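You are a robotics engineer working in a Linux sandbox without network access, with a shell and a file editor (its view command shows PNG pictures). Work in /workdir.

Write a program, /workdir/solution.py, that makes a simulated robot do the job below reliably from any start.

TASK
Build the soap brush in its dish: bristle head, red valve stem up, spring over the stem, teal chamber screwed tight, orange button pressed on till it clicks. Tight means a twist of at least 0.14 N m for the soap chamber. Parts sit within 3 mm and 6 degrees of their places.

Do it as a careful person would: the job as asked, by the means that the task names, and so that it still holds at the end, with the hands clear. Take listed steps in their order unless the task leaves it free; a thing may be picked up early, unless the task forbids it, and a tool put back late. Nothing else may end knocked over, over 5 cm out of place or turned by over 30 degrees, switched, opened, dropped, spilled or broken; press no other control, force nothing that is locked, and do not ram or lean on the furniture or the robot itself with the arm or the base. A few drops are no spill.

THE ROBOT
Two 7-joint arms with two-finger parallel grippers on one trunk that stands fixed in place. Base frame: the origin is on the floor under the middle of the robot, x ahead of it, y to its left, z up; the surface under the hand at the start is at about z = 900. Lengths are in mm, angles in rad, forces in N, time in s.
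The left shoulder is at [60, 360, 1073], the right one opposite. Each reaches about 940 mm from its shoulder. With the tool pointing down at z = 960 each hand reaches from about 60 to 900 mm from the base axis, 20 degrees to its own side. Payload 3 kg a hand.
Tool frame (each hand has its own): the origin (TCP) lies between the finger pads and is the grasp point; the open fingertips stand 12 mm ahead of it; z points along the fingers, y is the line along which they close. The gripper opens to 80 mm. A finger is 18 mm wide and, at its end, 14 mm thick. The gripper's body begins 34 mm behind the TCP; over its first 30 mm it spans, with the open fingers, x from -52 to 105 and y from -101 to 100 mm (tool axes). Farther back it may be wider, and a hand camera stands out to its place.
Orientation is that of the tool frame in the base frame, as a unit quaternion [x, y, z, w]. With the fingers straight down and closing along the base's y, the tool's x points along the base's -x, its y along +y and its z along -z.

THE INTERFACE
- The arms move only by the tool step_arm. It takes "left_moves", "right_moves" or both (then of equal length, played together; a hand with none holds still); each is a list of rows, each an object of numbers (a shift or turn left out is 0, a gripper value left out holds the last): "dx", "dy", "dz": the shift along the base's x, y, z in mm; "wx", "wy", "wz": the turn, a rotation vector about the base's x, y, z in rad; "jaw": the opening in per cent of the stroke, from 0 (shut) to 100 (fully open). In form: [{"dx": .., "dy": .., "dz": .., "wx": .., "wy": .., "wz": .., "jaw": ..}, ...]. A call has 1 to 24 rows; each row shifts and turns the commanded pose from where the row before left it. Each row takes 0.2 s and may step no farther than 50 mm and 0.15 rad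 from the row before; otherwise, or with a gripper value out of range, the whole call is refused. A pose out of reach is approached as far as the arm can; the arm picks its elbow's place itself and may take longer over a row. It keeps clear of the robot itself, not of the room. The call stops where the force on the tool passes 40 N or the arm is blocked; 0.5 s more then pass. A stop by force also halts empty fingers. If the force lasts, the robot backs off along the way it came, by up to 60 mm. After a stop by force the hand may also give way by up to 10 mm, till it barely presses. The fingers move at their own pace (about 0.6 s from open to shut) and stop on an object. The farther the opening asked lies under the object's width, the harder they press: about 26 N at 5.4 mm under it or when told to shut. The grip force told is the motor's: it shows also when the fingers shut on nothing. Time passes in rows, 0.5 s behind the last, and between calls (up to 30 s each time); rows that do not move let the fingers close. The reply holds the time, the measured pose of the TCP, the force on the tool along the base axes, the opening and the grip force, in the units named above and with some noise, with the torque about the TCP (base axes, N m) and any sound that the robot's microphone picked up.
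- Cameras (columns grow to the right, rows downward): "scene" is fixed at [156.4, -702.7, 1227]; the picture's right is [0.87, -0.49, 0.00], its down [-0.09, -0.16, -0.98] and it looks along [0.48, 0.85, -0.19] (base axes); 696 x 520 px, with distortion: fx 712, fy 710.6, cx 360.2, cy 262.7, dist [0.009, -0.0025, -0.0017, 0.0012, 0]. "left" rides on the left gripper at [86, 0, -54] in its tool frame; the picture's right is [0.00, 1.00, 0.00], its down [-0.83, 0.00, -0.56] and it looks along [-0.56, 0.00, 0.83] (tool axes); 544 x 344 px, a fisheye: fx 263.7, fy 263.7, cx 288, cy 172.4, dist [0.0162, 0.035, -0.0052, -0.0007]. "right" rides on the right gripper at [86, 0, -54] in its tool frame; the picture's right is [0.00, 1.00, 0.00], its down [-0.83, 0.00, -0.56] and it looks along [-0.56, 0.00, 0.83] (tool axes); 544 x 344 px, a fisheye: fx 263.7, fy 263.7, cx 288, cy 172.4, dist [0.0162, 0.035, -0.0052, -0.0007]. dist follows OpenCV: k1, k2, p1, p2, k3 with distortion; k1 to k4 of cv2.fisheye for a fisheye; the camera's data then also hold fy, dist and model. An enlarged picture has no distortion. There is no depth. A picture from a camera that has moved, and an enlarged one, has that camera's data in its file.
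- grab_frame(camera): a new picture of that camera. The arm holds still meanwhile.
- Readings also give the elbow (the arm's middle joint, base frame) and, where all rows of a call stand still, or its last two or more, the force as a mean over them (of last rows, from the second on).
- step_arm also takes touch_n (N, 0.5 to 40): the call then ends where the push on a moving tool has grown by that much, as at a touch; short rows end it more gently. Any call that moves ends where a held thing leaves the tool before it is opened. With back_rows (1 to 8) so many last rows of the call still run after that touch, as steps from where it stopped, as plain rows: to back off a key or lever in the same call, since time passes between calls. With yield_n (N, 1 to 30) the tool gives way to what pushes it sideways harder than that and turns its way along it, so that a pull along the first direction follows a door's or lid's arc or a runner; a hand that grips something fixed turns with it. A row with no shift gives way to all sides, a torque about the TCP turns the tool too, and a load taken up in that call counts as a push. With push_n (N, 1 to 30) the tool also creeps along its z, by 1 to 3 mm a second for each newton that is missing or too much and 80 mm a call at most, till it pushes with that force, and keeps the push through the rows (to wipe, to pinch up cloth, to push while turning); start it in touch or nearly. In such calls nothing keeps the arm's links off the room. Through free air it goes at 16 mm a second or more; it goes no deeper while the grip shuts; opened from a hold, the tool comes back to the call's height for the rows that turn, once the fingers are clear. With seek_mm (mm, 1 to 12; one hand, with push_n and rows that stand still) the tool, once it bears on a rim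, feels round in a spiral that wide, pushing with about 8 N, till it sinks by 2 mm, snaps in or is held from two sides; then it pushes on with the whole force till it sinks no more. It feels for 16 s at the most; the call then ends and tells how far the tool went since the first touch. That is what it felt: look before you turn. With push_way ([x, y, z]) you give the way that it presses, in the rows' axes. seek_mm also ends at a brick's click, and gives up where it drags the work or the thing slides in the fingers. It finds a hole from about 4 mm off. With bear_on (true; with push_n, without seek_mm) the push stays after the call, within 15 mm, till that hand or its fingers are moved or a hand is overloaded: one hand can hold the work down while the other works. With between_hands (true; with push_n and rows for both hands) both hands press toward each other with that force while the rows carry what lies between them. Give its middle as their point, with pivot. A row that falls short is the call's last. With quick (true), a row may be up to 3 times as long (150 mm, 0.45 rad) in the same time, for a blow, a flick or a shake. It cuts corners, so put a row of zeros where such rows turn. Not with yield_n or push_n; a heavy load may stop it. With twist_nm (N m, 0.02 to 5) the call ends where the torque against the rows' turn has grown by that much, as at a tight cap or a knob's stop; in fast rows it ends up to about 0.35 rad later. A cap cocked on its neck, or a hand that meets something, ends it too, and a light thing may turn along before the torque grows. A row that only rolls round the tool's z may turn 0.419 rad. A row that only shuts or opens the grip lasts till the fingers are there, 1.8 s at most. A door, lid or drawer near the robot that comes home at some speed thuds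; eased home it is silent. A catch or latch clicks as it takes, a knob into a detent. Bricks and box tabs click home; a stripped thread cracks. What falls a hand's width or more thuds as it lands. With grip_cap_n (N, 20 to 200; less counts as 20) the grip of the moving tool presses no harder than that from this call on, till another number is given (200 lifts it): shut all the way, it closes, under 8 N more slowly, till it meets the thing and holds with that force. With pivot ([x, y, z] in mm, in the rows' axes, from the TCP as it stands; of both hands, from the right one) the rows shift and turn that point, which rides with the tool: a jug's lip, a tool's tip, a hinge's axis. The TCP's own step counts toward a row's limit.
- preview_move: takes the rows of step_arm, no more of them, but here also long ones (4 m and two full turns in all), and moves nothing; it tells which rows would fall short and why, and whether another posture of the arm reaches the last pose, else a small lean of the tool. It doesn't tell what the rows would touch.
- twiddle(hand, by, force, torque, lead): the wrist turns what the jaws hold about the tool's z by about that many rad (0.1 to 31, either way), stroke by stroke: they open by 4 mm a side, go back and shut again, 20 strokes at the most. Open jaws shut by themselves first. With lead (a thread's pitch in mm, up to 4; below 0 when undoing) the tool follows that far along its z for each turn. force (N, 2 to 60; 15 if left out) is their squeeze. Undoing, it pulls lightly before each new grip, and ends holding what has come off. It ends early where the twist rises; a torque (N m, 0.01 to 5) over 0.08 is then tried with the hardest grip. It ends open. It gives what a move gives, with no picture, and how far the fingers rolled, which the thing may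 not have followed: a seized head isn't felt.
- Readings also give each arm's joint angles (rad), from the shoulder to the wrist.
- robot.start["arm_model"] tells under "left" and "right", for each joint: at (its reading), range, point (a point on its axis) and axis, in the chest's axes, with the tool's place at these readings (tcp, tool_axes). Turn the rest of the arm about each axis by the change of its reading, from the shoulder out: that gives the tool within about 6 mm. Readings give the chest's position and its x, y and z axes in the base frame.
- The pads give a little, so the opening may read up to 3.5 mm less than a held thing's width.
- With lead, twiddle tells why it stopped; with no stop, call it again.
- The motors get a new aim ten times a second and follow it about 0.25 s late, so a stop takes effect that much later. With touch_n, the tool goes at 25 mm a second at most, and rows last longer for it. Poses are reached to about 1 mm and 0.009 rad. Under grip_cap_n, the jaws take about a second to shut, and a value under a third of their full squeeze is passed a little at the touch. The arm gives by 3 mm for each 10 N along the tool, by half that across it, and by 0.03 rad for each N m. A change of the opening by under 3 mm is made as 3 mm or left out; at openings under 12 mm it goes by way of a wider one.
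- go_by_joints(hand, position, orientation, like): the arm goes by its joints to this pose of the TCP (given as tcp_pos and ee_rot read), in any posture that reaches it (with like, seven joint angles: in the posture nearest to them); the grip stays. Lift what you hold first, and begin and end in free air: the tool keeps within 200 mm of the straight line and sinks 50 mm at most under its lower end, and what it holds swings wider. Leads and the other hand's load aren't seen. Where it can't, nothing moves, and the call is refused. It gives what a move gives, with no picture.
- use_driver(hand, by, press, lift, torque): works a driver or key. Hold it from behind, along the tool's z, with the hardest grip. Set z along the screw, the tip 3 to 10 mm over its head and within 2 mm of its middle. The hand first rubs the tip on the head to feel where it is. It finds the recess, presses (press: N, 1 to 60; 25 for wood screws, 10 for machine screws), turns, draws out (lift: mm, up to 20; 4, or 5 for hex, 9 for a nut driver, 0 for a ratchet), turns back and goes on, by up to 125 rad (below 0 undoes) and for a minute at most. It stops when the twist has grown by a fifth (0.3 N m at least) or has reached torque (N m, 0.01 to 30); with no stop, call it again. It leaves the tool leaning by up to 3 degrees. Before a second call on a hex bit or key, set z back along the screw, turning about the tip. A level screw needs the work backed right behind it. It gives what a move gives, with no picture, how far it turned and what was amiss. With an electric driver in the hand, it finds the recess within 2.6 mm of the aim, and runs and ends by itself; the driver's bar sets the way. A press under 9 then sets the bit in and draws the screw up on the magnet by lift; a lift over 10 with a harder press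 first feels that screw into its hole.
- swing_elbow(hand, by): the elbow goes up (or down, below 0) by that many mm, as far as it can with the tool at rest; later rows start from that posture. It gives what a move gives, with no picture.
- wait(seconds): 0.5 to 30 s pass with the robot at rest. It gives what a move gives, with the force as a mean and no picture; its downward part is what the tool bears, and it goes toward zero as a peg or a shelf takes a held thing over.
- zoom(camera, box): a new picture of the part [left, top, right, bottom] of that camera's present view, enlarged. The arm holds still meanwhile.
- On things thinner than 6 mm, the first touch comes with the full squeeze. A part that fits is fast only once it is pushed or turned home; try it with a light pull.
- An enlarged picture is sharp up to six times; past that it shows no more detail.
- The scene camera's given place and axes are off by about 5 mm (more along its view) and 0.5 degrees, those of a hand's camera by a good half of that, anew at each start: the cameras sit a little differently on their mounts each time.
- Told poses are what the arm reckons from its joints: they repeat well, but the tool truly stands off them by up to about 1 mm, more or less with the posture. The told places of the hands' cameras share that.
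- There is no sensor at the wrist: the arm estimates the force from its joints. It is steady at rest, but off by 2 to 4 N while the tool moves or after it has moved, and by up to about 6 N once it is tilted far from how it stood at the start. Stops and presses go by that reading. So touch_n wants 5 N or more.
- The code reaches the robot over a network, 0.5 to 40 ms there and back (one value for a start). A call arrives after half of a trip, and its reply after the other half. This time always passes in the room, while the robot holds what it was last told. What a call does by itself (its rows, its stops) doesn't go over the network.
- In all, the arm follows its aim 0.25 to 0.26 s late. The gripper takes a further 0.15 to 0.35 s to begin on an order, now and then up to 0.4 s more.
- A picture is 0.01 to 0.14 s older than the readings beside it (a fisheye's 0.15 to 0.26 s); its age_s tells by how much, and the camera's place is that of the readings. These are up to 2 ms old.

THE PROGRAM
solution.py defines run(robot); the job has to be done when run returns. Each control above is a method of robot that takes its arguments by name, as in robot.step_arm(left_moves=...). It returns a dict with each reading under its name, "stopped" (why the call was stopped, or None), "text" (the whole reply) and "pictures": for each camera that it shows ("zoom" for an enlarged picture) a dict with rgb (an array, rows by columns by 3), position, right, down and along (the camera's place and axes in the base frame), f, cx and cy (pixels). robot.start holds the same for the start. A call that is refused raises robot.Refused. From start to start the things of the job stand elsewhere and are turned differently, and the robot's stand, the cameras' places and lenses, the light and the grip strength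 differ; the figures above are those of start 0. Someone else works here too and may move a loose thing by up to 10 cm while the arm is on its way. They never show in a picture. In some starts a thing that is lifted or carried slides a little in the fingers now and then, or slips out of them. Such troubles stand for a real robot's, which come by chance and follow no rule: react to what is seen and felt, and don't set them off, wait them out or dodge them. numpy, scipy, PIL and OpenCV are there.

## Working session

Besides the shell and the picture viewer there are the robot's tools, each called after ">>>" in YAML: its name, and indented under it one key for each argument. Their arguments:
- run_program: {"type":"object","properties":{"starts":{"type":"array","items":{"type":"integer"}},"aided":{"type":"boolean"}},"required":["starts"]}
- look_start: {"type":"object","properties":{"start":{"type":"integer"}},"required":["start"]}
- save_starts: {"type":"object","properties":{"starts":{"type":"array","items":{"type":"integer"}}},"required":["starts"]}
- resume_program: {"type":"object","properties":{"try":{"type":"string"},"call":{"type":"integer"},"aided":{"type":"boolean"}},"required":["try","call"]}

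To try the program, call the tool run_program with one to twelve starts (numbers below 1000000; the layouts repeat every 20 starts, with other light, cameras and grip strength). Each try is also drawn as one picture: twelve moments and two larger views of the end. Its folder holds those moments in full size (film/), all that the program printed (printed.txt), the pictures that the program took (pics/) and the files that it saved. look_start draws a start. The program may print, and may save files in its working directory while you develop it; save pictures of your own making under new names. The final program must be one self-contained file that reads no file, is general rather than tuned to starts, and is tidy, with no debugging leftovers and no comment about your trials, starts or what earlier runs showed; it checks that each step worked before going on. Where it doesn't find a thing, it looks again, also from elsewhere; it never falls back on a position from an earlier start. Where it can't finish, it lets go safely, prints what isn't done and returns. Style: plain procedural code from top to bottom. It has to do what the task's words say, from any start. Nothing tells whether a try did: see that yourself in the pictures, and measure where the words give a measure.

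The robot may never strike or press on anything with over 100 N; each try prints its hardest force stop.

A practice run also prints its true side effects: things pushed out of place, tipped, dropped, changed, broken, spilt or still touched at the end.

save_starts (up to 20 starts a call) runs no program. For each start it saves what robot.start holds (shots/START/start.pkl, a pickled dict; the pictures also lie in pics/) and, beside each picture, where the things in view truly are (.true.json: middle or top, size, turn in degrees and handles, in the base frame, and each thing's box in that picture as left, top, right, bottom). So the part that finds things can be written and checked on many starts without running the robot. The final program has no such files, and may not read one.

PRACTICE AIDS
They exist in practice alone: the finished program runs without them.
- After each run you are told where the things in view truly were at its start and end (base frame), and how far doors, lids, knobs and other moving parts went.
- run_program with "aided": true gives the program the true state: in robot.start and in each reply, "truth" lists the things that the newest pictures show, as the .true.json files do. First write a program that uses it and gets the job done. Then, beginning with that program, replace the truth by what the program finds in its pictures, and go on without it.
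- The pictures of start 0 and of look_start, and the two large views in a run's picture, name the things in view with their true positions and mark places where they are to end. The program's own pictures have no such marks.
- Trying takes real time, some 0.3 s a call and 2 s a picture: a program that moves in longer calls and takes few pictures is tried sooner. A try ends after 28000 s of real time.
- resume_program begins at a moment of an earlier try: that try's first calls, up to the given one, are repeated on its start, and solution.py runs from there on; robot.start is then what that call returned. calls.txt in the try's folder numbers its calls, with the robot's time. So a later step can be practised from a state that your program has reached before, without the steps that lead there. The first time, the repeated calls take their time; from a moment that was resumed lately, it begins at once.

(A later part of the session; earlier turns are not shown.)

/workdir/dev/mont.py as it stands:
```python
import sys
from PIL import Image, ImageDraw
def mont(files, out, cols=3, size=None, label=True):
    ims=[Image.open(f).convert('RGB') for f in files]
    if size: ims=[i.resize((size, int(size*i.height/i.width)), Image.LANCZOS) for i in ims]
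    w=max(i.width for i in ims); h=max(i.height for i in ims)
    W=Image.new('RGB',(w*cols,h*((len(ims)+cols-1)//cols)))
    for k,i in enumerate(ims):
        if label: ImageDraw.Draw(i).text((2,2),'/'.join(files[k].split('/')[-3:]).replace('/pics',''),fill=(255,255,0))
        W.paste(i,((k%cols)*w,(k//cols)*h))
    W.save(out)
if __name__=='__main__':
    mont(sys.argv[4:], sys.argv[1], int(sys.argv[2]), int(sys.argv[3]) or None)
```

```bash
cd /workdir; cat > dev/geo.py <<'EOF'
import numpy as np, json, cv2
from scipy import ndimage as ndi, optimize as opt
def load(path):
    p = json.load(open(path.replace('.png', '.json')))
    for k in ('position','right','down','along'): p[k] = np.array(p[k], float)
    p['rgb'] = cv2.imread(path)[:, :, ::-1].copy()
    return p
def proj(p, X):
    d = np.asarray(X, float) - p['position']
    x, y, z = d @ p['right'], d @ p['down'], d @ p['along']
    return np.stack([p['cx'] + p['f']*x/z, p['cy'] + p['f']*y/z], -1)
def circ(c, r, z, a):
    return np.stack([c[0]+r*np.cos(a), c[1]+r*np.sin(a), np.full_like(a, c[2]+z)], -1)
EOF
cat > dev/meas.py <<'EOF'
import sys; sys.path.insert(0,'dev')
from geo import *
# accumulate edge evidence in (r,z) space for given axis; optimise axis by sharpness
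def grad(p, s=1.0):
    g = np.log(p['rgb'].astype(np.float32)+12)
    g = cv2.GaussianBlur(g,(0,0),s)
    return cv2.Sobel(g,cv2.CV_32F,1,0)/8, cv2.Sobel(g,cv2.CV_32F,0,1)/8
def score(p,G,c,r,z,a):
    P=proj(p,circ(c,r,z,a)); Q=proj(p,circ(c,r,z,a+0.01)); t=Q-P; t/=np.linalg.norm(t,axis=-1,keepdims=True)
    gx=cv2.remap(G[0],P[None,:,0].astype('f4'),P[None,:,1].astype('f4'),cv2.INTER_LINEAR)[0]
    gy=cv2.remap(G[1],P[None,:,0].astype('f4'),P[None,:,1].astype('f4'),cv2.INTER_LINEAR)[0]
    gn=np.linalg.norm(gx*t[:,1:]-gy*t[:,:1],axis=1)
    return np.mean(np.sqrt(np.minimum(gn,0.15)))
R='runs/002_start1/pics/'
items=[('dish',1,10,(434,64),[(43,16)],46,20),('head',2,13,(352,139),[(9.6,44.5),(11.1,46),(16.5,46)],32,50),('valve',3,17,(528,94),[(9,18)],12,48),('spring',4,20,(609,5),[(7.5,23.2)],12,28),('chamber',5,23,(539,-137),[(18,52)],30,56),('button',6,26,(510,-23),[(20,14)],24,28)]
tiles=[]
for n,i,j,xy,ref,rm,zm in items:
    ims=[]
    for k in (i,j):
        p=load(R+f'{k:03d}_zoom.png'); G=grad(p)
        a=np.linspace(0,2*np.pi,120,endpoint=False)
        c=np.array([*xy,900.])
        a0=np.arctan2(*(p['position']-c)[[1,0]])
        best=max((sum(score(p,G,c+[dx,dy,0],r,z,a) for r,z in ref),dx,dy) for dx in np.arange(-22,22,.5 if k==i else .4) for dy in np.arange(-22,22,.5 if k==i else .4) if k==i or max(abs(dx),abs(dy))<8)
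        o=opt.minimize(lambda v:-sum(score(p,G,c+[v[0],v[1],0],r,z,a) for r,z in ref),best[1:],method='Nelder-Mead')
        c=c+[*o.x,0]; print(n,k,o.x.round(2),-o.fun)
        a=a0+np.linspace(-1.45,1.45,60)
        rs=np.arange(1,rm,.2); zs=np.arange(-2,zm,.2)
        M=np.array([[score(p,G,c,r,z,a) for r in rs] for z in zs])
        mx=(M==ndi.maximum_filter(M,7))
        pk=sorted([(round(M[u,v],3),round(rs[v],1),round(zs[u],1)) for u,v in zip(*np.nonzero(mx))],reverse=True)[:12]
        print('  near',[tuple(map(float,q)) for q in pk])
        a=a+np.pi
        M=np.array([[score(p,G,c,r,z,a) for r in rs] for z in zs])
        mx=(M==ndi.maximum_filter(M,7))
        pk=sorted([(round(M[u,v],3),round(rs[v],1),round(zs[u],1)) for u,v in zip(*np.nonzero(mx))],reverse=True)[:7]
        print('  far ',[tuple(map(float,q)) for q in pk])
EOF
time python3 dev/meas.py
```

```text
dish 1 [ 5.26 -9.57] 0.27036757669480155
  near [(0.387, 43.6, 16.4), (0.387, 43.6, 16.2), (0.387, 43.6, 16.0), (0.387, 43.6, 15.8), (0.387, 43.4, 16.2), (0.387, 43.4, 16.0), (0.387, 43.4, 15.8), (0.387, 43.4, 15.6), (0.387, 43.2, 16.0), (0.387, 43.2, 15.8), (0.387, 43.2, 15.6), (0.387, 43.2, 15.4)]
  far  [(0.387, 43.6, 16.4), (0.387, 43.6, 16.2), (0.387, 43.6, 16.0), (0.387, 43.4, 16.6), (0.387, 43.4, 16.4), (0.387, 43.4, 16.2), (0.387, 43.2, 16.8)]
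dish 10 [-2.88 -2.42] 0.24140813850079687
  near [(0.26, 43.0, 18.4), (0.244, 39.6, 11.0), (0.181, 45.0, 3.2), (0.181, 45.0, 2.2), (0.181, 45.0, -0.2), (0.18, 35.8, -0.6), (0.179, 44.2, -1.8), (0.174, 45.8, 5.0), (0.169, 43.2, -2.0), (0.167, 45.4, 6.2), (0.162, 37.2, -1.2), (0.16, 43.8, 11.4)]
  far  [(0.266, 43.8, 13.6), (0.228, 37.0, 19.8), (0.207, 40.8, 12.8), (0.206, 33.8, 18.8), (0.189, 25.6, 8.8), (0.186, 18.4, 18.2), (0.184, 20.4, 15.6)]
head 2 [ 4.11 -8.8 ] 0.9836316314339618
  near [(0.387, 9.6, 44.8), (0.387, 9.6, 44.6), (0.387, 9.4, 44.6), (0.387, 9.4, 44.4), (0.373, 1.0, 37.2), (0.371, 27.2, 20.8), (0.343, 27.2, 32.8), (0.298, 16.6, 46.0), (0.293, 1.0, 32.2), (0.278, 4.2, 39.8), (0.277, 27.6, -0.0), (0.273, 26.2, 33.8)]
  far  [(0.387, 9.6, 44.6), (0.387, 9.6, 44.4), (0.387, 9.4, 44.8), (0.387, 9.4, 44.6), (0.355, 16.6, 46.4), (0.351, 17.6, 45.4), (0.341, 11.0, 46.2)]
head 13 [-4.04  2.45] 0.6005216464735028
  near [(0.377, 1.0, 32.8), (0.329, 2.8, 35.2), (0.326, 7.8, 42.2), (0.311, 9.8, 45.2), (0.307, 7.0, 41.0), (0.299, 5.4, 38.8), (0.296, 6.0, 39.6), (0.295, 27.2, 24.0), (0.281, 25.4, -1.0), (0.273, 24.6, 18.4), (0.273, 1.0, 45.6), (0.263, 27.2, 35.2)]
  far  [(0.357, 1.0, 31.6), (0.319, 7.6, 45.8), (0.313, 1.0, 43.8), (0.312, 4.6, 49.4), (0.311, 23.6, 37.2), (0.308, 26.0, 34.8), (0.304, 17.4, 43.8)]
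valve 3 [  6.69 -10.09] 0.35064642373532506
  near [(0.387, 9.0, 18.2), (0.387, 9.0, 18.0), (0.387, 8.8, 18.0), (0.387, 8.8, 17.8), (0.386, 8.8, 0.8), (0.384, 1.0, 12.2), (0.383, 1.2, 15.6), (0.382, 1.0, 43.0), (0.381, 2.0, 16.2), (0.365, 3.4, 17.2), (0.346, 7.2, -1.6), (0.346, 1.0, 46.2)]
  far  [(0.387, 3.2, 43.8), (0.387, 3.2, 43.6), (0.387, 3.0, 44.0), (0.387, 3.0, 43.8), (0.387, 2.8, 44.2), (0.387, 2.8, 44.0), (0.387, 2.6, 44.4)]
valve 17 [0.84 1.56] 0.34698703488451854
  near [(0.387, 9.0, 18.2), (0.387, 8.6, 17.6), (0.387, 2.4, 43.0), (0.384, 1.0, 41.2), (0.38, 8.6, 0.8), (0.363, 1.0, 46.6), (0.32, 1.0, 5.4), (0.31, 5.0, 11.6), (0.308, 4.2, 17.8), (0.292, 2.6, 7.8), (0.233, 4.4, 30.4), (0.231, 4.4, 36.2)]
  far  [(0.387, 3.8, 41.6), (0.387, 3.6, 42.0), (0.387, 3.2, 42.6), (0.387, 1.2, 45.4), (0.387, 1.0, 45.6), (0.387, 1.0, 45.4), (0.313, 1.0, 39.8)]
spring 4 [  9.78 -12.38] 0.367598277130462
  near [(0.387, 7.2, 23.2), (0.387, 5.8, 2.2), (0.387, 5.6, 2.0), (0.387, 2.4, 3.6), (0.387, 2.2, 3.4), (0.387, 1.4, 3.0), (0.387, 1.2, 3.0), (0.387, 1.2, 2.8), (0.387, 1.2, 1.4), (0.387, 1.0, 2.8), (0.386, 7.0, 5.4), (0.386, 7.0, 0.2)]
  far  [(0.387, 7.0, 23.6), (0.387, 7.0, 23.4), (0.387, 6.8, 23.8), (0.387, 6.8, 23.6), (0.387, 6.6, 24.0), (0.387, 6.6, 23.8), (0.387, 6.6, 23.6)]
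spring 20 [-4.75  0.88] 0.3573710021166631
  near [(0.379, 1.2, 12.6), (0.379, 1.0, 10.8), (0.378, 1.8, 4.8), (0.378, 1.2, 18.6), (0.378, 1.0, 8.6), (0.378, 1.0, 5.0), (0.376, 5.4, 6.4), (0.376, 3.8, 3.6), (0.376, 1.8, 8.4), (0.375, 4.2, 5.0), (0.375, 3.8, 16.6), (0.375, 2.6, 13.4)]
  far  [(0.378, 1.0, 26.6), (0.374, 5.6, 25.8), (0.374, 5.0, 27.2), (0.373, 1.4, 22.6), (0.373, 1.0, 23.4), (0.372, 4.8, 24.4), (0.372, 4.0, 27.0)]
chamber 5 [ 11.08 -17.77] 0.2909871825691356
  near [(0.387, 2.0, 43.0), (0.387, 1.6, 42.8), (0.387, 1.4, 42.8), (0.387, 1.2, 42.8), (0.387, 1.2, 42.6), (0.387, 1.0, 43.0), (0.387, 1.0, 42.8), (0.387, 1.0, 42.6), (0.383, 1.0, 40.2), (0.379, 14.6, 49.4), (0.377, 1.0, 55.8), (0.37, 27.0, -2.0)]
  far  [(0.387, 20.6, 50.4), (0.387, 13.6, 49.4), (0.387, 1.4, 42.4), (0.387, 1.2, 42.4), (0.387, 1.0, 42.6), (0.387, 1.0, 42.4), (0.384, 1.0, 39.8)]
chamber 23 [-4.07 -3.56] 0.21794741585605332
  near [(0.381, 1.0, 36.2), (0.338, 1.0, 29.0), (0.286, 8.0, 46.2), (0.285, 8.6, 47.6), (0.284, 9.2, 48.4), (0.283, 6.4, 43.8), (0.281, 7.2, 45.0), (0.274, 15.2, 50.6), (0.27, 1.0, 3.2), (0.246, 16.8, 55.6), (0.245, 20.2, -2.0), (0.231, 28.4, 12.6)]
  far  [(0.373, 1.0, 35.2), (0.336, 1.0, 27.2), (0.294, 18.8, 50.6), (0.29, 1.0, 55.0), (0.284, 19.2, 47.2), (0.275, 10.6, 55.6), (0.269, 8.6, 55.6)]
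button 6 [ 0.   -1.27] 0.2637764456173308
  near [(0.387, 20.0, 14.0), (0.372, 1.0, 1.4), (0.348, 3.2, 1.8), (0.347, 5.2, 3.2), (0.317, 15.4, 10.2), (0.306, 11.8, 7.8), (0.293, 10.0, 6.4), (0.291, 8.2, 5.0), (0.25, 13.8, 3.6), (0.244, 19.8, 3.4), (0.244, 11.8, 5.6), (0.243, 8.6, -2.0)]
  far  [(0.375, 17.4, 27.8), (0.363, 1.0, -0.0), (0.358, 1.0, 0.8), (0.255, 22.8, 24.8), (0.22, 1.2, 12.6), (0.209, 20.0, 0.2), (0.205, 1.2, 14.4)]
button 26 [-1.22  0.95] 0.308153761797327
  near [(0.387, 19.8, 6.2), (0.387, 19.8, 6.0), (0.387, 19.8, 5.8), (0.387, 19.8, 5.6), (0.387, 19.8, 5.4), (0.387, 19.8, 5.2), (0.387, 19.8, 5.0), (0.387, 19.8, 4.8), (0.387, 19.8, 4.6), (0.387, 19.6, 5.8), (0.387, 19.6, 5.6), (0.387, 19.6, 5.4)]
  far  [(0.387, 20.0, 14.2), (0.387, 19.8, 14.4), (0.387, 19.6, 14.8), (0.387, 19.6, 14.6), (0.387, 19.4, 15.0), (0.387, 19.2, 15.2), (0.245, 9.6, 27.8)]
real	0m59.374s
user	0m58.975s
sys	0m0.297s
```

```bash
cd /workdir; cat > dev/base.py <<'EOF'
import numpy as np, pickle
from scipy.spatial.transform import Rotation as Rot
np.set_printoptions(precision=2, suppress=True)
st = {}
RB = [None]
def proj(p, X):
    d = np.asarray(X, float) - p['position']
    x, y, z = d @ p['right'], d @ p['down'], d @ p['along']
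    if p.get('model') == 'fisheye':
        r = np.hypot(x, y); th = np.arctan2(r, z); k = p['dist']
        td = th * (1 + k[0]*th**2 + k[1]*th**4 + k[2]*th**6 + k[3]*th**8)
        return p['cx'] + p['f']*td*x/r, p['cy'] + p['f']*td*y/r
    return p['cx'] + p['f']*x/z, p['cy'] + p['f']*y/z
DOWN = Rot.from_quat([0, 1, 0, 0])
def show(h, r, tag=''):
    known = ('clock','left','right','chest')
    extra = [l for l in r['text'].split('\n') if not l.startswith(known)]
    R = Rot.from_quat(r[h+'_ee_rot'])*DOWN.inv()
    print(tag, 't', r['clock'], r[h+'_tcp_pos'], np.degrees(R.as_rotvec()), 'F', r[h+'_ft_force'], 'T', r[h+'_wrist_torque'], 'o', r[h+'_opening'], r[h+'_grip_force'], r['stopped'], extra)
def call(name, h, tag='', **kw):
    r = getattr(RB[0], name)(**kw); st.update(r); show(h, r, tag or name); return r
def rows(h, rr, tag='', **kw):
    return call('step_arm', h, tag, **{h+'_moves': rr}, **kw)
def go(h, p, R=None, jaw=None, step=40, tag='go', **kw):
    p0 = np.array(st[h+'_tcp_pos']); R0 = Rot.from_quat(st[h+'_ee_rot'])
    w = (R*R0.inv()).as_rotvec() if R is not None else np.zeros(3)
    d = np.array(p)-p0
    n = int(max(1, np.ceil(np.linalg.norm(d)/step), np.ceil(np.linalg.norm(w)/0.14)))
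    row = dict(dx=d[0]/n, dy=d[1]/n, dz=d[2]/n, wx=w[0]/n, wy=w[1]/n, wz=w[2]/n)
    if jaw is not None: row['jaw'] = jaw/0.8
    return rows(h, [row]*n, tag+str(np.round(p,1)), **kw)
def jaw(h, mm, **kw):
    return rows(h, [dict(jaw=mm/0.8)], 'jaw', **kw)
def zoomat(cam, X, half=80):
    r = RB[0].grab_frame(camera=cam); p = r['pictures'][cam]
    u, v = proj(p, X); H, W = p['rgb'].shape[:2]
    r = RB[0].zoom(camera=cam, box=[int(max(0,u-half)), int(max(0,v-half)), int(min(W,u+half)), int(min(H,v+half))])
    st.update(r)
    return r
NAMES = ['brush dish','bristle head','brush valve','valve spring','soap chamber','push button']
def truth(pr=True):
    T = {t['name']: t for t in st['truth']}
    if pr: print('   TRUTH', '; '.join(f"{n.split()[1]} {T[n]['centre']} y{T[n]['yaw']} t{T[n]['tilt']} {T[n]['foot_top_z']}" for n in NAMES if n in T))
    return T
def yaw(d): return Rot.from_euler('z', d, degrees=True)*DOWN
def pos(h): return np.array(st[h+'_tcp_pos'])
EOF
cat > dev/e1.py <<'EOF'
def run(robot):
    RB[0] = robot; st.update(robot.start); T = truth()
    h = 'left'
    go('right', [400, -400, 1200])
    D = np.array(T['brush dish']['centre'])
    def pick(n, z, w, R, cap=None):
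        c = np.array(T[n]['centre'])
        go(h, [*pos(h)[:2], 1040]); go(h, [c[0], c[1], 1040], R, jaw=min(80, w+20))
        go(h, [c[0], c[1], z+35], R); go(h, [c[0], c[1], z+35], R); go(h, [c[0], c[1], z+35], R)
        zoomat(h, c)
        go(h, [c[0], c[1], z], R, step=12); go(h, [c[0], c[1], z], R)
        jaw(h, 0); zoomat(h, c); truth()
        go(h, [c[0], c[1], 1040], R)
        zoomat(h, pos(h)); zoomat('scene', pos(h), 58); truth()
    def place(z, R, w, **kw):
        go(h, [D[0], D[1], 1040], R); go(h, [D[0], D[1], z+30], R); go(h, [D[0], D[1], z+30], R)
        zoomat(h, pos(h)-[0,0,25]);  zoomat('scene', pos(h)-[0,0,25], 58); truth()
        go(h, [D[0], D[1], z-10], R, step=3, touch_n=6)
        zoomat('scene', pos(h)-[0,0,25], 58); truth()
        if w:
            jaw(h, w); go(h, pos(h)+[0,0,50], R); zoomat(h, pos(h)-[0,0,70]); zoomat('scene', pos(h)-[0,0,60], 58); truth()
    R = yaw(0)
    pick('bristle head', 934, 60, R); place(937, R, 80)
    pick('brush valve', 937, 18, R); place(937+35, R, 30)
    pick('valve spring', 921, 15, yaw(-45)); place(921+53, yaw(-45), 30)
    pick('soap chamber', 932, 60, R); place(932+49, R, None)
EOF
cat dev/base.py dev/e1.py > solution.py
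```

```text
(no output)
```

>>> run_program:
  starts: [1]
  aided: true

```text
start 1: the program ran to its end; ended at 70 s after 127 calls; force stops 0; side effects: sb chamber is still touched; picture: runs/003_start1/film.png
truly, at the start (base frame, mm): brush dish middle [434.0, 64.0, 908.0], turned 136.0 degrees; bristle head middle [352.0, 139.0, 923.0], turned -10.0 degrees; brush valve middle [528.0, 94.0, 922.0], turned -121.0 degrees; valve spring middle [609.0, 5.0, 912.0], turned -18.0 degrees; soap chamber middle [539.0, -137.0, 926.0], turned -112.0 degrees; push button middle [510.0, -23.0, 912.0], turned 55.0 degrees; kitchen scale tare button middle [584.0, 118.0, 919.0], slid to -0.0 (shut 0.0, open 2.0); kitchen scale middle [601.0, 219.0, 909.0], turned -42.0 degrees; kitchen roll middle [750.0, 424.0, 1024.0], turned -45.0 degrees; dish cloth middle [755.0, 16.0, 904.0], its own corners [[621.0, 16.0, 903.0], [755.0, -118.0, 904.0], [886.0, 18.0, 903.0], [755.0, 146.0, 903.0]], 100% lying open; mug of coffee middle [902.0, -138.0, 947.0], turned -75.0 degrees; milk jug middle [799.0, 269.0, 950.0], turned -135.0 degrees
truly, at the end (base frame, mm): brush dish middle [434.0, 64.0, 908.0], turned 136.0 degrees; bristle head middle [434.0, 63.0, 928.0], turned -10.0 degrees; brush valve middle [434.0, 63.0, 961.0], turned -122.0 degrees; soap chamber middle [434.0, 64.0, 971.0], turned -112.0 degrees; push button middle [510.0, -23.0, 912.0], turned 55.0 degrees; kitchen scale tare button middle [584.0, 118.0, 919.0], slid to -0.0 (shut 0.0, open 2.0); kitchen scale middle [601.0, 219.0, 909.0], turned -42.0 degrees; dish cloth middle [755.0, 16.0, 904.0], its own corners [[621.0, 16.0, 903.0], [755.0, -118.0, 904.0], [886.0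, 18.0, 903.0], [755.0, 146.0, 903.0]], 100% lying open; blender speed dial middle [861.0, 111.0, 985.0], turned to 0.0 degrees (shut 0.0, open 120.0); milk jug middle [799.0, 269.0, 950.0], turned -135.0 degrees
truly, parts that move: kitchen scale tare button slides from 0 (shut) to 2 (open) mm: -0 at the start, -0 to -0 on the way, -0 at the end; blender speed dial turns from 0 (shut) to 120 (open) degrees: 0 at the start, 0 to 0 on the way, 0 at the end; dial turns from 0 (shut) to 355 (open) degrees: 0 at the start, 0 to 0 on the way, 0 at the end
 932.2] [0.11 0.34 0.46] F [0.2, 2.2, 0.9] T [-0.08, 0.16, 0.17] o 79.9 0.1 None []
jaw t 62.2 [539.8, -137.3, 932.0] [0.11 0.34 0.46] F [0.5, 2.5, 0.7] T [-0.12, 0.19, 0.16] o 51.6 24.1 None []
   TRUTH dish [434.0, 64.0, 908.0] y136.0 t0 [900.0, 916.0]; head [434.0, 64.0, 928.0] y-10.0 t0 [905.0, 951.0]; valve [434.0, 64.0, 961.0] y-122.0 t0 [939.0, 983.0]; spring [435.0, 63.0, 969.0] y-19.0 t0 [957.0, 981.0]; chamber [539.0, -137.0, 926.0] y-112.0 t0 [900.0, 952.0]; button [510.0, -23.0, 912.0] y55.0 t0 [900.0, 923.0]
go[ 539. -137. 1040.] t 63.4 [538.8, -137.3, 1039.8] [ 0.11 -0.34 -0.11] F [0.9, 0.8, -1.8] T [-0.07, 0.12, 0.04] o 51.6 24.9 None []
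   TRUTH dish [434.0, 64.0, 908.0] y136.0 t0 [900.0, 916.0]; head [434.0, 64.0, 928.0] y-10.0 t0 [905.0, 951.0]; valve [434.0, 64.0, 961.0] y-122.0 t0 [939.0, 983.0]; spring [435.0, 63.0, 969.0] y-19.0 t0 [957.0, 981.0]; chamber [538.0, -137.0, 1034.0] y-112.0 t1 [1007.0, 1060.0]; button [510.0, -23.0, 912.0] y55.0 t0 [900.0, 923.0]
go[ 434.   64. 1040.] t 65.2 [433.5, 64.8, 1039.1] [-0.23  0.   -0.11] F [0.8, -0.4, -0.8] T [-0.13, 0.26, 0.1] o 51.6 25.5 None []
go[ 434.   64. 1011.] t 65.9 [434.1, 64.1, 1012.5] [-0.23 -0.11 -0.23] F [0.9, 0.6, -0.9] T [-0.08, 0.19, 0.09] o 51.6 25.2 None []
go[ 434.   64. 1011.] t 66.6 [434.2, 63.8, 1010.5] [0.23 0.23 0.34] F [-1.4, 0.7, -1.4] T [-0.1, -0.02, 0.12] o 51.6 25.2 None []
   TRUTH dish [434.0, 64.0, 908.0] y136.0 t0 [900.0, 916.0]; head [434.0, 64.0, 928.0] y-10.0 t0 [905.0, 951.0]; valve [434.0, 64.0, 961.0] y-122.0 t0 [939.0, 983.0]; spring [435.0, 63.0, 969.0] y-19.0 t0 [957.0, 981.0]; chamber [434.0, 64.0, 1005.0] y-112.0 t0 [979.0, 1031.0]; button [510.0, -23.0, 912.0] y55.0 t0 [900.0, 923.0]
go[434.  64. 971.] t 70.1 [435.0, 63.6, 977.1] [-0.11  0.   -0.23] F [1.1, 0.5, -0.3] T [-0.14, 0.14, 0.14] o 51.6 25.0 stopped in row 14 (left hand): the force on the tool changed by as much as was asked; the commanded pose now lies on the row's line, as far along as the tool got ["stopped in row 14 (left hand): the force on the tool changed by as much as was asked; the commanded pose now lies on the row's line, as far along as the tool got"]
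   TRUTH dish [434.0, 64.0, 908.0] y136.0 t0 [900.0, 916.0]; head [434.0, 63.0, 928.0] y-10.0 t0 [905.0, 951.0]; valve [434.0, 63.0, 961.0] y-122.0 t0 [939.0, 983.0]; spring [435.0, 63.0, 969.0] y-19.0 t0 [957.0, 981.0]; chamber [434.0, 64.0, 971.0] y-112.0 t0 [945.0, 997.0]; button [510.0, -23.0, 912.0] y55.0 t0 [900.0, 923.0]
```

```bash
cd /workdir; sed -e 's/stopped in row.*/STOP/' -e 's/TRUTH dish[^;]*; //' runs/003_start1/printed.txt | cut -c1-260 | head -62; ls runs/003_start1/pics/*zoom*png | wc -l; python3 dev/mont.py /tmp/a.png 7 280 $(ls runs/003_start1/pics/*zoom*.png)
```

```text
   head [352.0, 139.0, 923.0] y-10.0 t0 [900.0, 946.0]; valve [528.0, 94.0, 922.0] y-121.0 t0 [900.0, 944.0]; spring [609.0, 5.0, 912.0] y-18.0 t0 [900.0, 924.0]; chamber [539.0, -137.0, 926.0] y-112.0 t0 [900.0, 952.0]; button [510.0, -23.0, 912.0] y55.0 t0 [
go[ 400 -400 1200] t 1.8 [399.3, -400.0, 1199.7] [ 0.11 -0.23  0.  ] F [0.9, 0.5, 0.4] T [-0.14, 0.14, -0.01] o 79.9 0.1 None []
go[ 443.6  196.4 1040. ] t 3.1 [443.6, 196.0, 1040.6] [ 0.11  0.11 -0.11] F [1.5, 0.5, -0.3] T [-0.19, 0.31, 0.17] o 79.9 0.1 None []
go[ 352.  139. 1040.] t 4.2 [352.0, 139.1, 1039.6] [ 0.23 -0.23 -0.11] F [1.0, 0.6, -2.1] T [-0.08, 0.12, 0.13] o 79.9 0.1 None []
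go[352. 139. 969.] t 5.1 [351.9, 139.2, 968.7] [-0.23  0.11  0.46] F [1.4, -1.1, -0.5] T [0.16, 0.19, 0.15] o 79.9 0.1 None []
go[352. 139. 969.] t 5.8 [352.1, 139.1, 968.9] [-0.23  0.   -0.23] F [2.4, -0.6, 0.0] T [0.06, 0.3, 0.12] o 79.9 0.2 None []
go[352. 139. 969.] t 6.5 [352.1, 139.1, 968.8] [ 0.34  0.34 -0.23] F [1.8, -0.4, 0.0] T [0.08, 0.27, 0.1] o 79.9 0.0 None []
go[352. 139. 934.] t 7.7 [352.3, 139.1, 935.0] [ 0.   -0.46 -0.11] F [1.9, 1.2, -0.1] T [-0.14, 0.14, 0.25] o 79.9 0.0 None []
go[352. 139. 934.] t 8.4 [351.8, 138.9, 933.5] [-0.23  0.11  0.34] F [1.1, 1.6, -1.0] T [-0.16, 0.07, 0.13] o 79.9 0.1 None []
jaw t 10.0 [351.9, 138.9, 933.5] [-0.23  0.11  0.34] F [1.2, 1.7, -1.0] T [-0.16, 0.09, 0.12] o 52.1 24.7 None []
   head [352.0, 139.0, 923.0] y-10.0 t0 [900.0, 946.0]; valve [528.0, 94.0, 922.0] y-121.0 t0 [900.0, 944.0]; spring [609.0, 5.0, 912.0] y-18.0 t0 [900.0, 924.0]; chamber [539.0, -137.0, 926.0] y-112.0 t0 [900.0, 952.0]; button [510.0, -23.0, 912.0] y55.0 t0 [
go[ 352.  139. 1040.] t 11.2 [351.6, 138.8, 1039.6] [ 0.23  0.11 -0.23] F [1.3, 1.5, -2.0] T [-0.36, 0.19, 0.11] o 52.1 25.6 None []
   head [351.0, 139.0, 1029.0] y-11.0 t0 [1006.0, 1052.0]; valve [528.0, 94.0, 922.0] y-121.0 t0 [900.0, 944.0]; spring [609.0, 5.0, 912.0] y-18.0 t0 [900.0, 924.0]; chamber [539.0, -137.0, 926.0] y-112.0 t0 [900.0, 952.0]; button [510.0, -23.0, 912.0] y55.0 t
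go[ 434.   64. 1040.] t 12.4 [433.9, 64.2, 1040.6] [ 0.   -0.11  0.23] F [0.4, 0.7, -0.9] T [-0.07, 0.0, 0.22] o 52.1 24.8 None []
go[434.  64. 967.] t 13.3 [434.2, 63.7, 966.3] [ 0.   -0.11  0.23] F [0.7, 1.8, -1.8] T [-0.26, 0.09, 0.11] o 52.1 25.2 None []
go[434.  64. 967.] t 14.0 [434.1, 63.7, 967.5] [ 0.   -0.11 -0.34] F [1.3, 2.0, -2.1] T [-0.3, 0.14, 0.09] o 52.1 24.8 None []
   head [434.0, 64.0, 957.0] y-11.0 t0 [934.0, 980.0]; valve [528.0, 94.0, 922.0] y-121.0 t0 [900.0, 944.0]; spring [609.0, 5.0, 912.0] y-18.0 t0 [900.0, 924.0]; chamber [539.0, -137.0, 926.0] y-112.0 t0 [900.0, 952.0]; button [510.0, -23.0, 912.0] y55.0 t0 [9
go[434.  64. 927.] t 17.1 [434.2, 63.9, 938.6] [ 0.    0.   -0.34] F [1.0, 1.0, -0.9] T [-0.09, 0.12, 0.1] o 52.1 24.9 STOP
   head [435.0, 64.0, 928.0] y-11.0 t0 [905.0, 951.0]; valve [528.0, 94.0, 922.0] y-121.0 t0 [900.0, 944.0]; spring [609.0, 5.0, 912.0] y-18.0 t0 [900.0, 924.0]; chamber [539.0, -137.0, 926.0] y-112.0 t0 [900.0, 952.0]; button [510.0, -23.0, 912.0] y55.0 t0 [9
jaw t 18.5 [434.0, 63.8, 938.7] [-0.23  0.23  0.11] F [0.3, 1.2, -1.3] T [-0.11, -0.02, 0.07] o 79.9 0.1 None []
go[434.   63.8 988.7] t 19.4 [433.7, 64.2, 988.2] [ 0.23  0.34 -0.46] F [0.4, 0.2, -1.1] T [-0.08, 0.0, 0.1] o 79.9 0.2 None []
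   head [434.0, 64.0, 928.0] y-10.0 t0 [905.0, 951.0]; valve [528.0, 94.0, 922.0] y-121.0 t0 [900.0, 944.0]; spring [609.0, 5.0, 912.0] y-18.0 t0 [900.0, 924.0]; chamber [539.0, -137.0, 926.0] y-112.0 t0 [900.0, 952.0]; button [510.0, -23.0, 912.0] y55.0 t0 [9
go[ 433.7   64.2 1040. ] t 20.6 [433.9, 64.3, 1039.9] [ 0.11  0.   -0.34] F [1.2, 1.6, -0.8] T [-0.2, 0.18, 0.09] o 79.9 0.2 None []
go[ 528.   94. 1040.] t 22.2 [528.3, 94.1, 1040.6] [ 0.23  0.11 -0.11] F [-0.6, 1.0, -0.9] T [-0.11, 0.02, 0.08] o 37.8 0.0 None []
go[528.  94. 972.] t 23.1 [528.3, 93.9, 971.6] [-0.23  0.    0.34] F [-0.4, 2.0, -1.7] T [-0.27, -0.06, 0.24] o 37.8 0.0 None []
go[528.  94. 972.] t 23.9 [527.6, 93.5, 971.5] [-0.34  0.   -0.11] F [2.3, 1.5, -1.5] T [-0.2, 0.21, 0.16] o 37.8 0.0 None []
go[528.  94. 972.] t 24.6 [528.3, 94.1, 972.6] [ 0.46 -0.23 -0.11] F [1.3, 2.0, -0.9] T [-0.31, 0.1, 0.16] o 37.8 0.1 None []
go[528.  94. 937.] t 25.7 [527.7, 94.4, 937.0] [ 0.23  0.23 -0.11] F [1.1, 0.9, -0.4] T [-0.21, 0.13, 0.29] o 37.8 0.0 None []
go[528.  94. 937.] t 26.5 [528.6, 94.0, 936.8] [-0.23  0.    0.46] F [-0.2, 0.9, 0.1] T [-0.24, -0.07, 0.22] o 37.8 0.0 None []
jaw t 27.6 [528.4, 94.1, 936.7] [-0.23  0.    0.46] F [0.5, 0.4, 1.4] T [-0.16, -0.01, 0.16] o 7.3 24.3 None []
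   head [434.0, 64.0, 928.0] y-10.0 t0 [905.0, 951.0]; valve [528.0, 94.0, 922.0] y-121.0 t0 [900.0, 944.0]; spring [609.0, 5.0, 912.0] y-18.0 t0 [900.0, 924.0]; chamber [539.0, -137.0, 926.0] y-112.0 t0 [900.0, 952.0]; button [510.0, -23.0, 912.0] y55.0 t0 [9
go[ 528.   94. 1040.] t 28.7 [528.0, 94.4, 1040.0] [ 0.11  0.11 -0.11] F [1.3, 0.3, -1.4] T [-0.02, 0.35, 0.18] o 7.3 24.7 None []
   head [434.0, 64.0, 928.0] y-10.0 t0 [905.0, 951.0]; valve [527.0, 95.0, 1026.0] y-122.0 t0 [1004.0, 1048.0]; spring [609.0, 5.0, 912.0] y-18.0 t0 [900.0, 924.0]; chamber [539.0, -137.0, 926.0] y-112.0 t0 [900.0, 952.0]; button [510.0, -23.0, 912.0] y55.0 t0
go[ 434.   64. 1040.] t 30.1 [433.5, 63.7, 1039.9] [0.11 0.   0.  ] F [2.5, 0.9, -2.2] T [-0.18, 0.34, 0.19] o 7.3 25.2 None []
go[ 434.   64. 1002.] t 30.8 [434.4, 63.6, 1003.0] [-0.46 -0.34 -0.11] F [0.1, 1.0, 0.3] T [-0.19, 0.06, 0.08] o 7.3 25.2 None []
go[ 434.   64. 1002.] t 31.5 [433.9, 64.1, 1000.8] [ 0.11  0.   -0.11] F [-0.9, 0.3, -0.5] T [-0.11, -0.05, 0.08] o 7.3 24.7 None []
   head [434.0, 64.0, 928.0] y-10.0 t0 [905.0, 951.0]; valve [433.0, 64.0, 986.0] y-122.0 t0 [964.0, 1008.0]; spring [609.0, 5.0, 912.0] y-18.0 t0 [900.0, 924.0]; chamber [539.0, -137.0, 926.0] y-112.0 t0 [900.0, 952.0]; button [510.0, -23.0, 912.0] y55.0 t0 [
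go[434.  64. 962.] t 34.3 [434.4, 63.9, 975.5] [ 0.11  0.   -0.11] F [3.4, 1.1, -0.4] T [-0.27, 0.42, 0.12] o 7.3 25.0 STOP
   head [434.0, 64.0, 928.0] y-10.0 t0 [905.0, 951.0]; valve [434.0, 64.0, 961.0] y-122.0 t0 [939.0, 983.0]; spring [609.0, 5.0, 912.0] y-18.0 t0 [900.0, 924.0]; chamber [539.0, -137.0, 926.0] y-112.0 t0 [900.0, 952.0]; button [510.0, -23.0, 912.0] y55.0 t0 [9
jaw t 35.3 [433.8, 64.7, 975.4] [ 0.11  0.   -0.11] F [2.9, 1.8, -1.9] T [-0.35, 0.41, 0.14] o 30.5 0.0 None []
go[ 433.8   64.7 1025.4] t 36.2 [434.3, 64.6, 1025.2] [ 0.11 -0.11  0.34] F [-0.4, 0.6, -1.9] T [-0.19, -0.09, 0.18] o 30.5 0.0 None []
   head [434.0, 64.0, 928.0] y-10.0 t0 [905.0, 951.0]; valve [434.0, 64.0, 961.0] y-122.0 t0 [939.0, 983.0]; spring [609.0, 5.0, 912.0] y-18.0 t0 [900.0, 924.0]; chamber [539.0, -137.0, 926.0] y-112.0 t0 [900.0, 952.0]; button [510.0, -23.0, 912.0] y55.0 t0 [9
go[ 434.3   64.6 1040. ] t 37.0 [434.0, 64.8, 1039.6] [0.   0.   0.34] F [1.5, 1.0, -1.7] T [-0.25, 0.16, 0.19] o 30.5 0.0 None []
go[ 609.    5. 1040.] t 38.9 [609.6, 4.3, 1040.5] [  0.     0.   -45.03] F [0.6, 1.2, -1.3] T [-0.13, 0.13, 0.09] o 35.4 0.1 None []
go[609.   5. 956.] t 40.0 [608.6, 4.8, 956.2] [  0.     0.   -45.03] F [0.6, 0.4, -0.4] T [-0.21, 0.26, 0.18] o 35.4 0.1 None []
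go[609.   5. 956.] t 40.7 [608.6, 4.8, 956.3] [  0.     0.12 -44.92] F [1.0, 1.1, -1.0] T [-0.29, 0.27, 0.18] o 35.4 0.1 None []
go[609.   5. 956.] t 41.4 [610.1, 5.6, 955.2] [  0.     0.12 -44.92] F [1.4, 0.9, -0.2] T [-0.19, 0.34, 0.12] o 35.4 0.0 None []
go[609.   5. 921.] t 42.6 [608.3, 4.2, 921.4] [  0.     0.12 -45.03] F [1.2, 1.5, -1.0] T [-0.16, 0.11, -0.01] o 35.4 0.0 None []
go[609.   5. 921.] t 43.3 [608.9, 5.8, 921.3] [  0.     0.12 -44.92] F [1.2, 2.2, -2.2] T [-0.26, 0.07, -0.01] o 35.4 0.0 None []
jaw t 44.4 [608.8, 5.8, 921.3] [  0.     0.12 -44.92] F [1.2, 2.2, -2.1] T [-0.24, 0.07, -0.02] o 14.3 25.2 None []
   head [434.0, 64.0, 928.0] y-10.0 t0 [905.0, 951.0]; valve [434.0, 64.0, 961.0] y-122.0 t0 [939.0, 983.0]; spring [610.0, 6.0, 912.0] y-19.0 t1 [900.0, 924.0]; chamber [539.0, -137.0, 926.0] y-112.0 t0 [900.0, 952.0]; button [510.0, -23.0, 912.0] y55.0 t0 [9
go[ 609.    5. 1040.] t 45.5 [608.5, 5.1, 1039.6] [  0.    -0.12 -45.39] F [2.1, 1.4, -1.0] T [-0.25, 0.32, 0.15] o 14.3 24.9 None []
   head [434.0, 64.0, 928.0] y-10.0 t0 [905.0, 951.0]; valve [434.0, 64.0, 961.0] y-122.0 t0 [939.0, 983.0]; spring [610.0, 5.0, 1030.0] y-19.0 t1 [1018.0, 1043.0]; chamber [539.0, -137.0, 926.0] y-112.0 t0 [900.0, 952.0]; button [510.0, -23.0, 912.0] y55.0 t0
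go[ 434.   64. 1040.] t 47.3 [434.6, 64.0, 1039.8] [  0.24  -0.12 -44.67] F [1.6, 0.9, -1.1] T [0.07, 0.28, 0.17] o 14.3 25.2 None []
go[ 434.   64. 1004.] t 48.0 [434.6, 63.4, 1004.6] [ -0.12   0.   -45.28] F [1.2, 1.6, -1.2] T [-0.08, 0.12, 0.19] o 14.3 24.8 None []
go[ 434.   64. 1004.] t 48.7 [433.5, 64.7, 1003.6] [ -0.24   0.12 -44.77] F [1.4, 0.9, -0.1] T [0.01, 0.17, 0.15] o 14.3 25.0 None []
   head [434.0, 64.0, 928.0] y-10.0 t0 [905.0, 951.0]; valve [434.0, 64.0, 961.0] y-122.0 t0 [939.0, 983.0]; spring [435.0, 65.0, 994.0] y-19.0 t1 [982.0, 1007.0]; chamber [539.0, -137.0, 926.0] y-112.0 t0 [900.0, 952.0]; button [510.0, -23.0, 912.0] y55.0 t0 
go[434.  64. 964.] t 51.8 [434.0, 63.3, 978.0] [  0.    -0.12 -45.03] F [0.9, 0.7, -1.0] T [0.03, 0.01, 0.28] o 14.0 25.3 STOP
   head [434.0, 64.0, 928.0] y-10.0 t0 [905.0, 951.0]; valve [434.0, 64.0, 961.0] y-122.0 t1 [939.0, 983.0]; spring [435.0, 63.0, 969.0] y-19.0 t1 [957.0, 981.0]; chamber [539.0, -137.0, 926.0] y-112.0 t0 [900.0, 952.0]; button [510.0, -23.0, 912.0] y55.0 t0 [
jaw t 52.9 [434.0, 63.3, 977.9] [  0.    -0.12 -45.03] F [0.9, 0.8, -2.1] T [0.04, 0.02, 0.28] o 30.0 0.0 None []
go[ 434.    63.3 1027.9] t 53.9 [433.4, 63.4, 1028.4] [  0.    -0.24 -45.03] F [0.7, 1.4, -1.2] T [-0.18, 0.09, 0.14] o 30.0 0.1 None []
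   head [434.0, 64.0, 928.0] y-10.0 t0 [905.0, 951.0]; valve [434.0, 64.0, 961.0] y-122.0 t0 [939.0, 983.0]; spring [435.0, 63.0, 969.0] y-19.0 t0 [957.0, 981.0]; chamber [539.0, -137.0, 926.0] y-112.0 t0 [900.0, 952.0]; button [510.0, -23.0, 912.0] y55.0 t0 [
34
```

View /tmp/a.png

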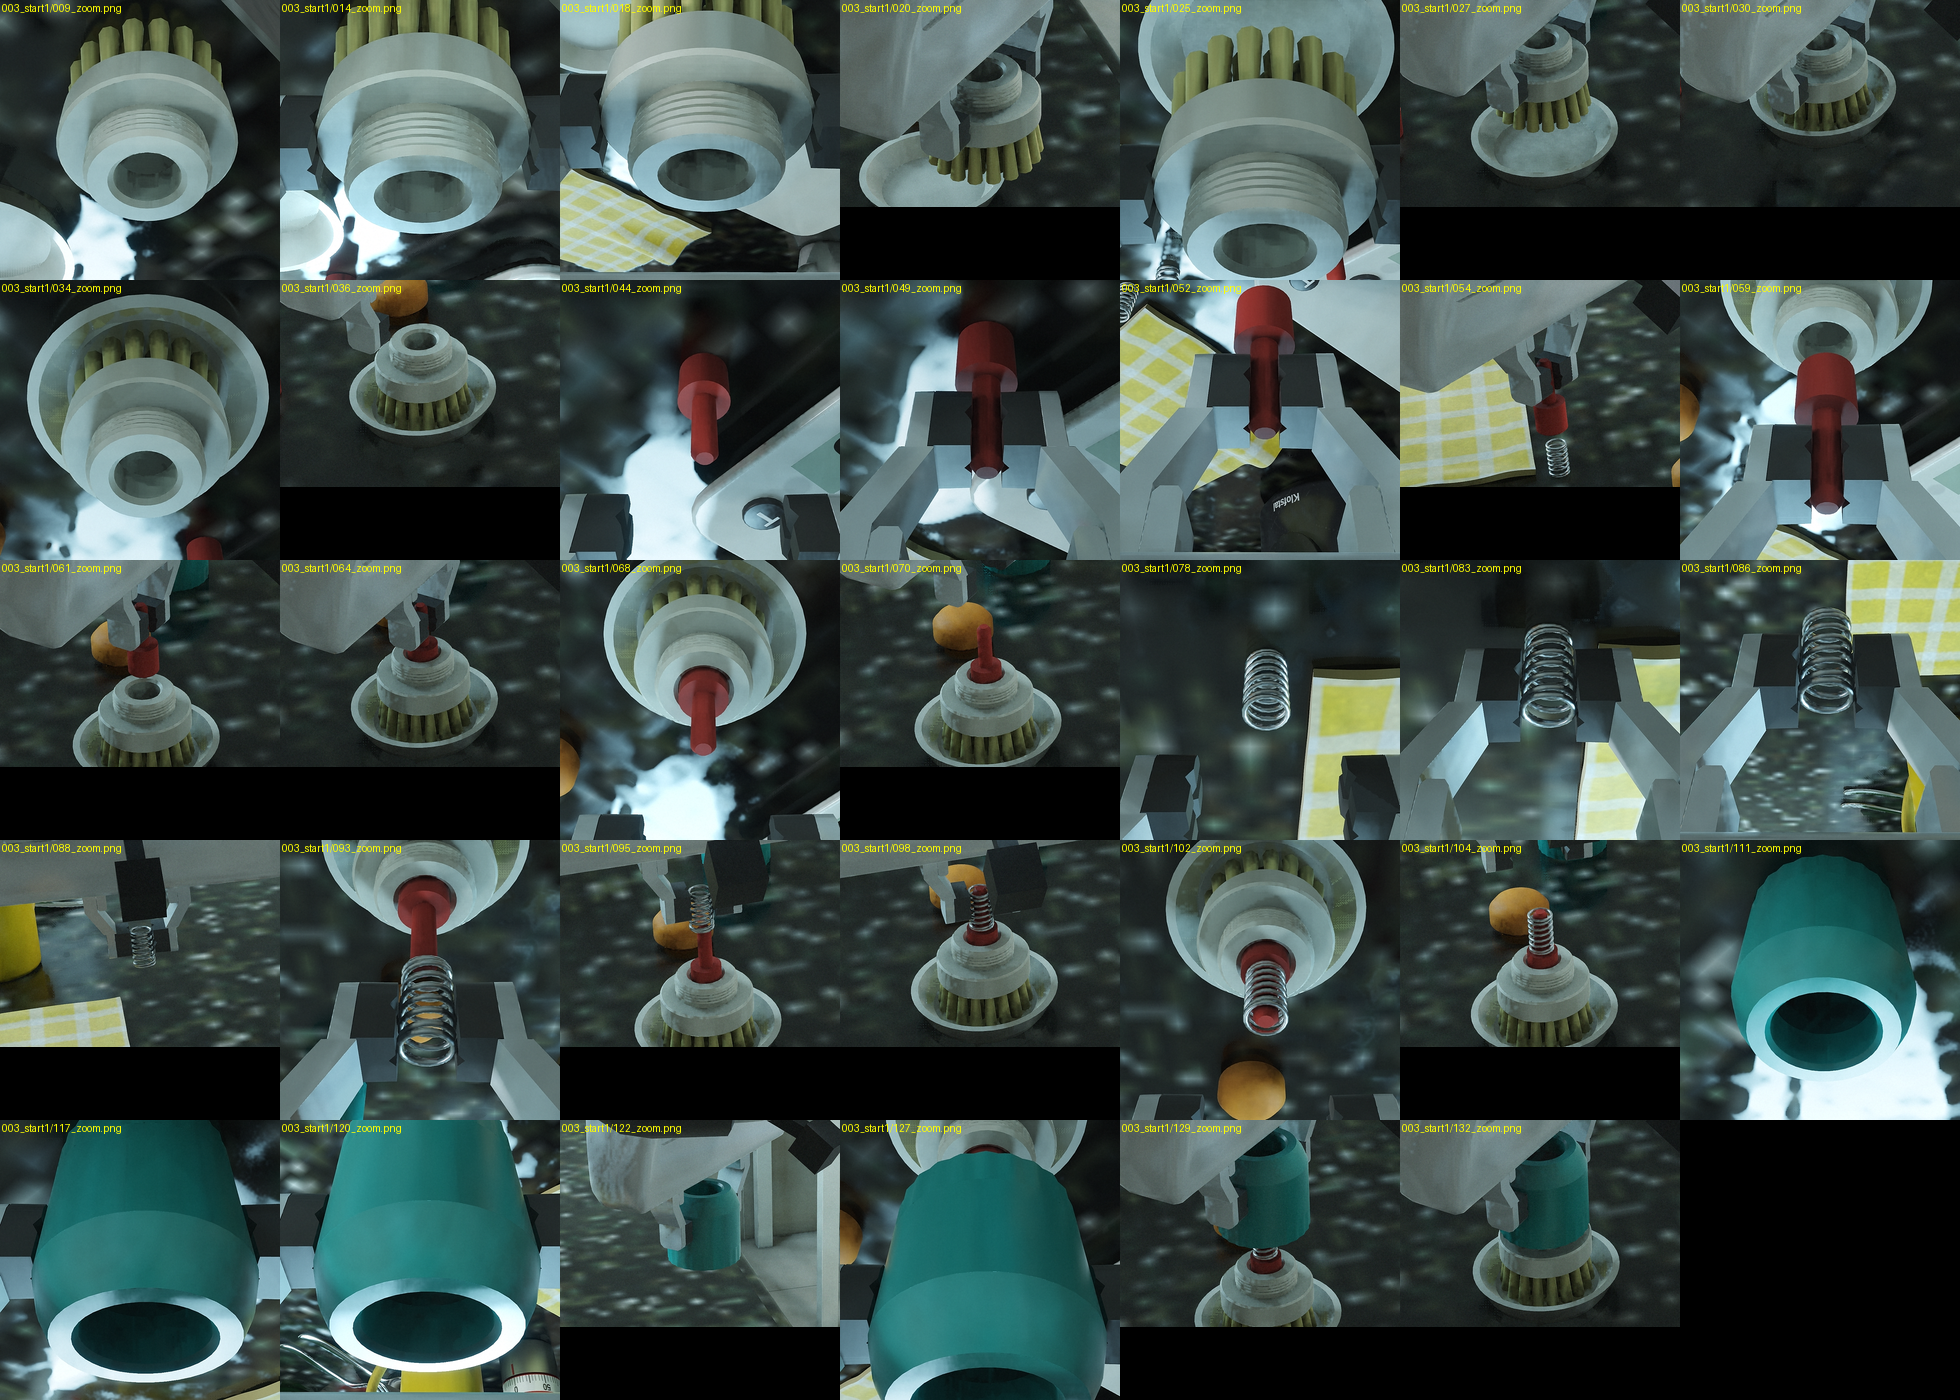

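```bash
cd /workdir; cat > dev/e2.py <<'EOF'
def run(robot):
    RB[0] = robot; st.update(robot.start); T = truth()
    h = 'left'
    print(robot.start['text'])
    def tr():
        st.update(robot.grab_frame(camera='scene')); truth()
    for k in range(3):
        rows(h, [dict(wz=-0.1)]*4, push_n=8); tr()
    for k in range(3):
        call('twiddle', h, hand=h, by=3.1, force=20, lead=2.5, torque=0.05); tr()
    print(st['text'])
EOF
cat dev/base.py dev/e2.py > solution.py
```

```text
(no output)
```

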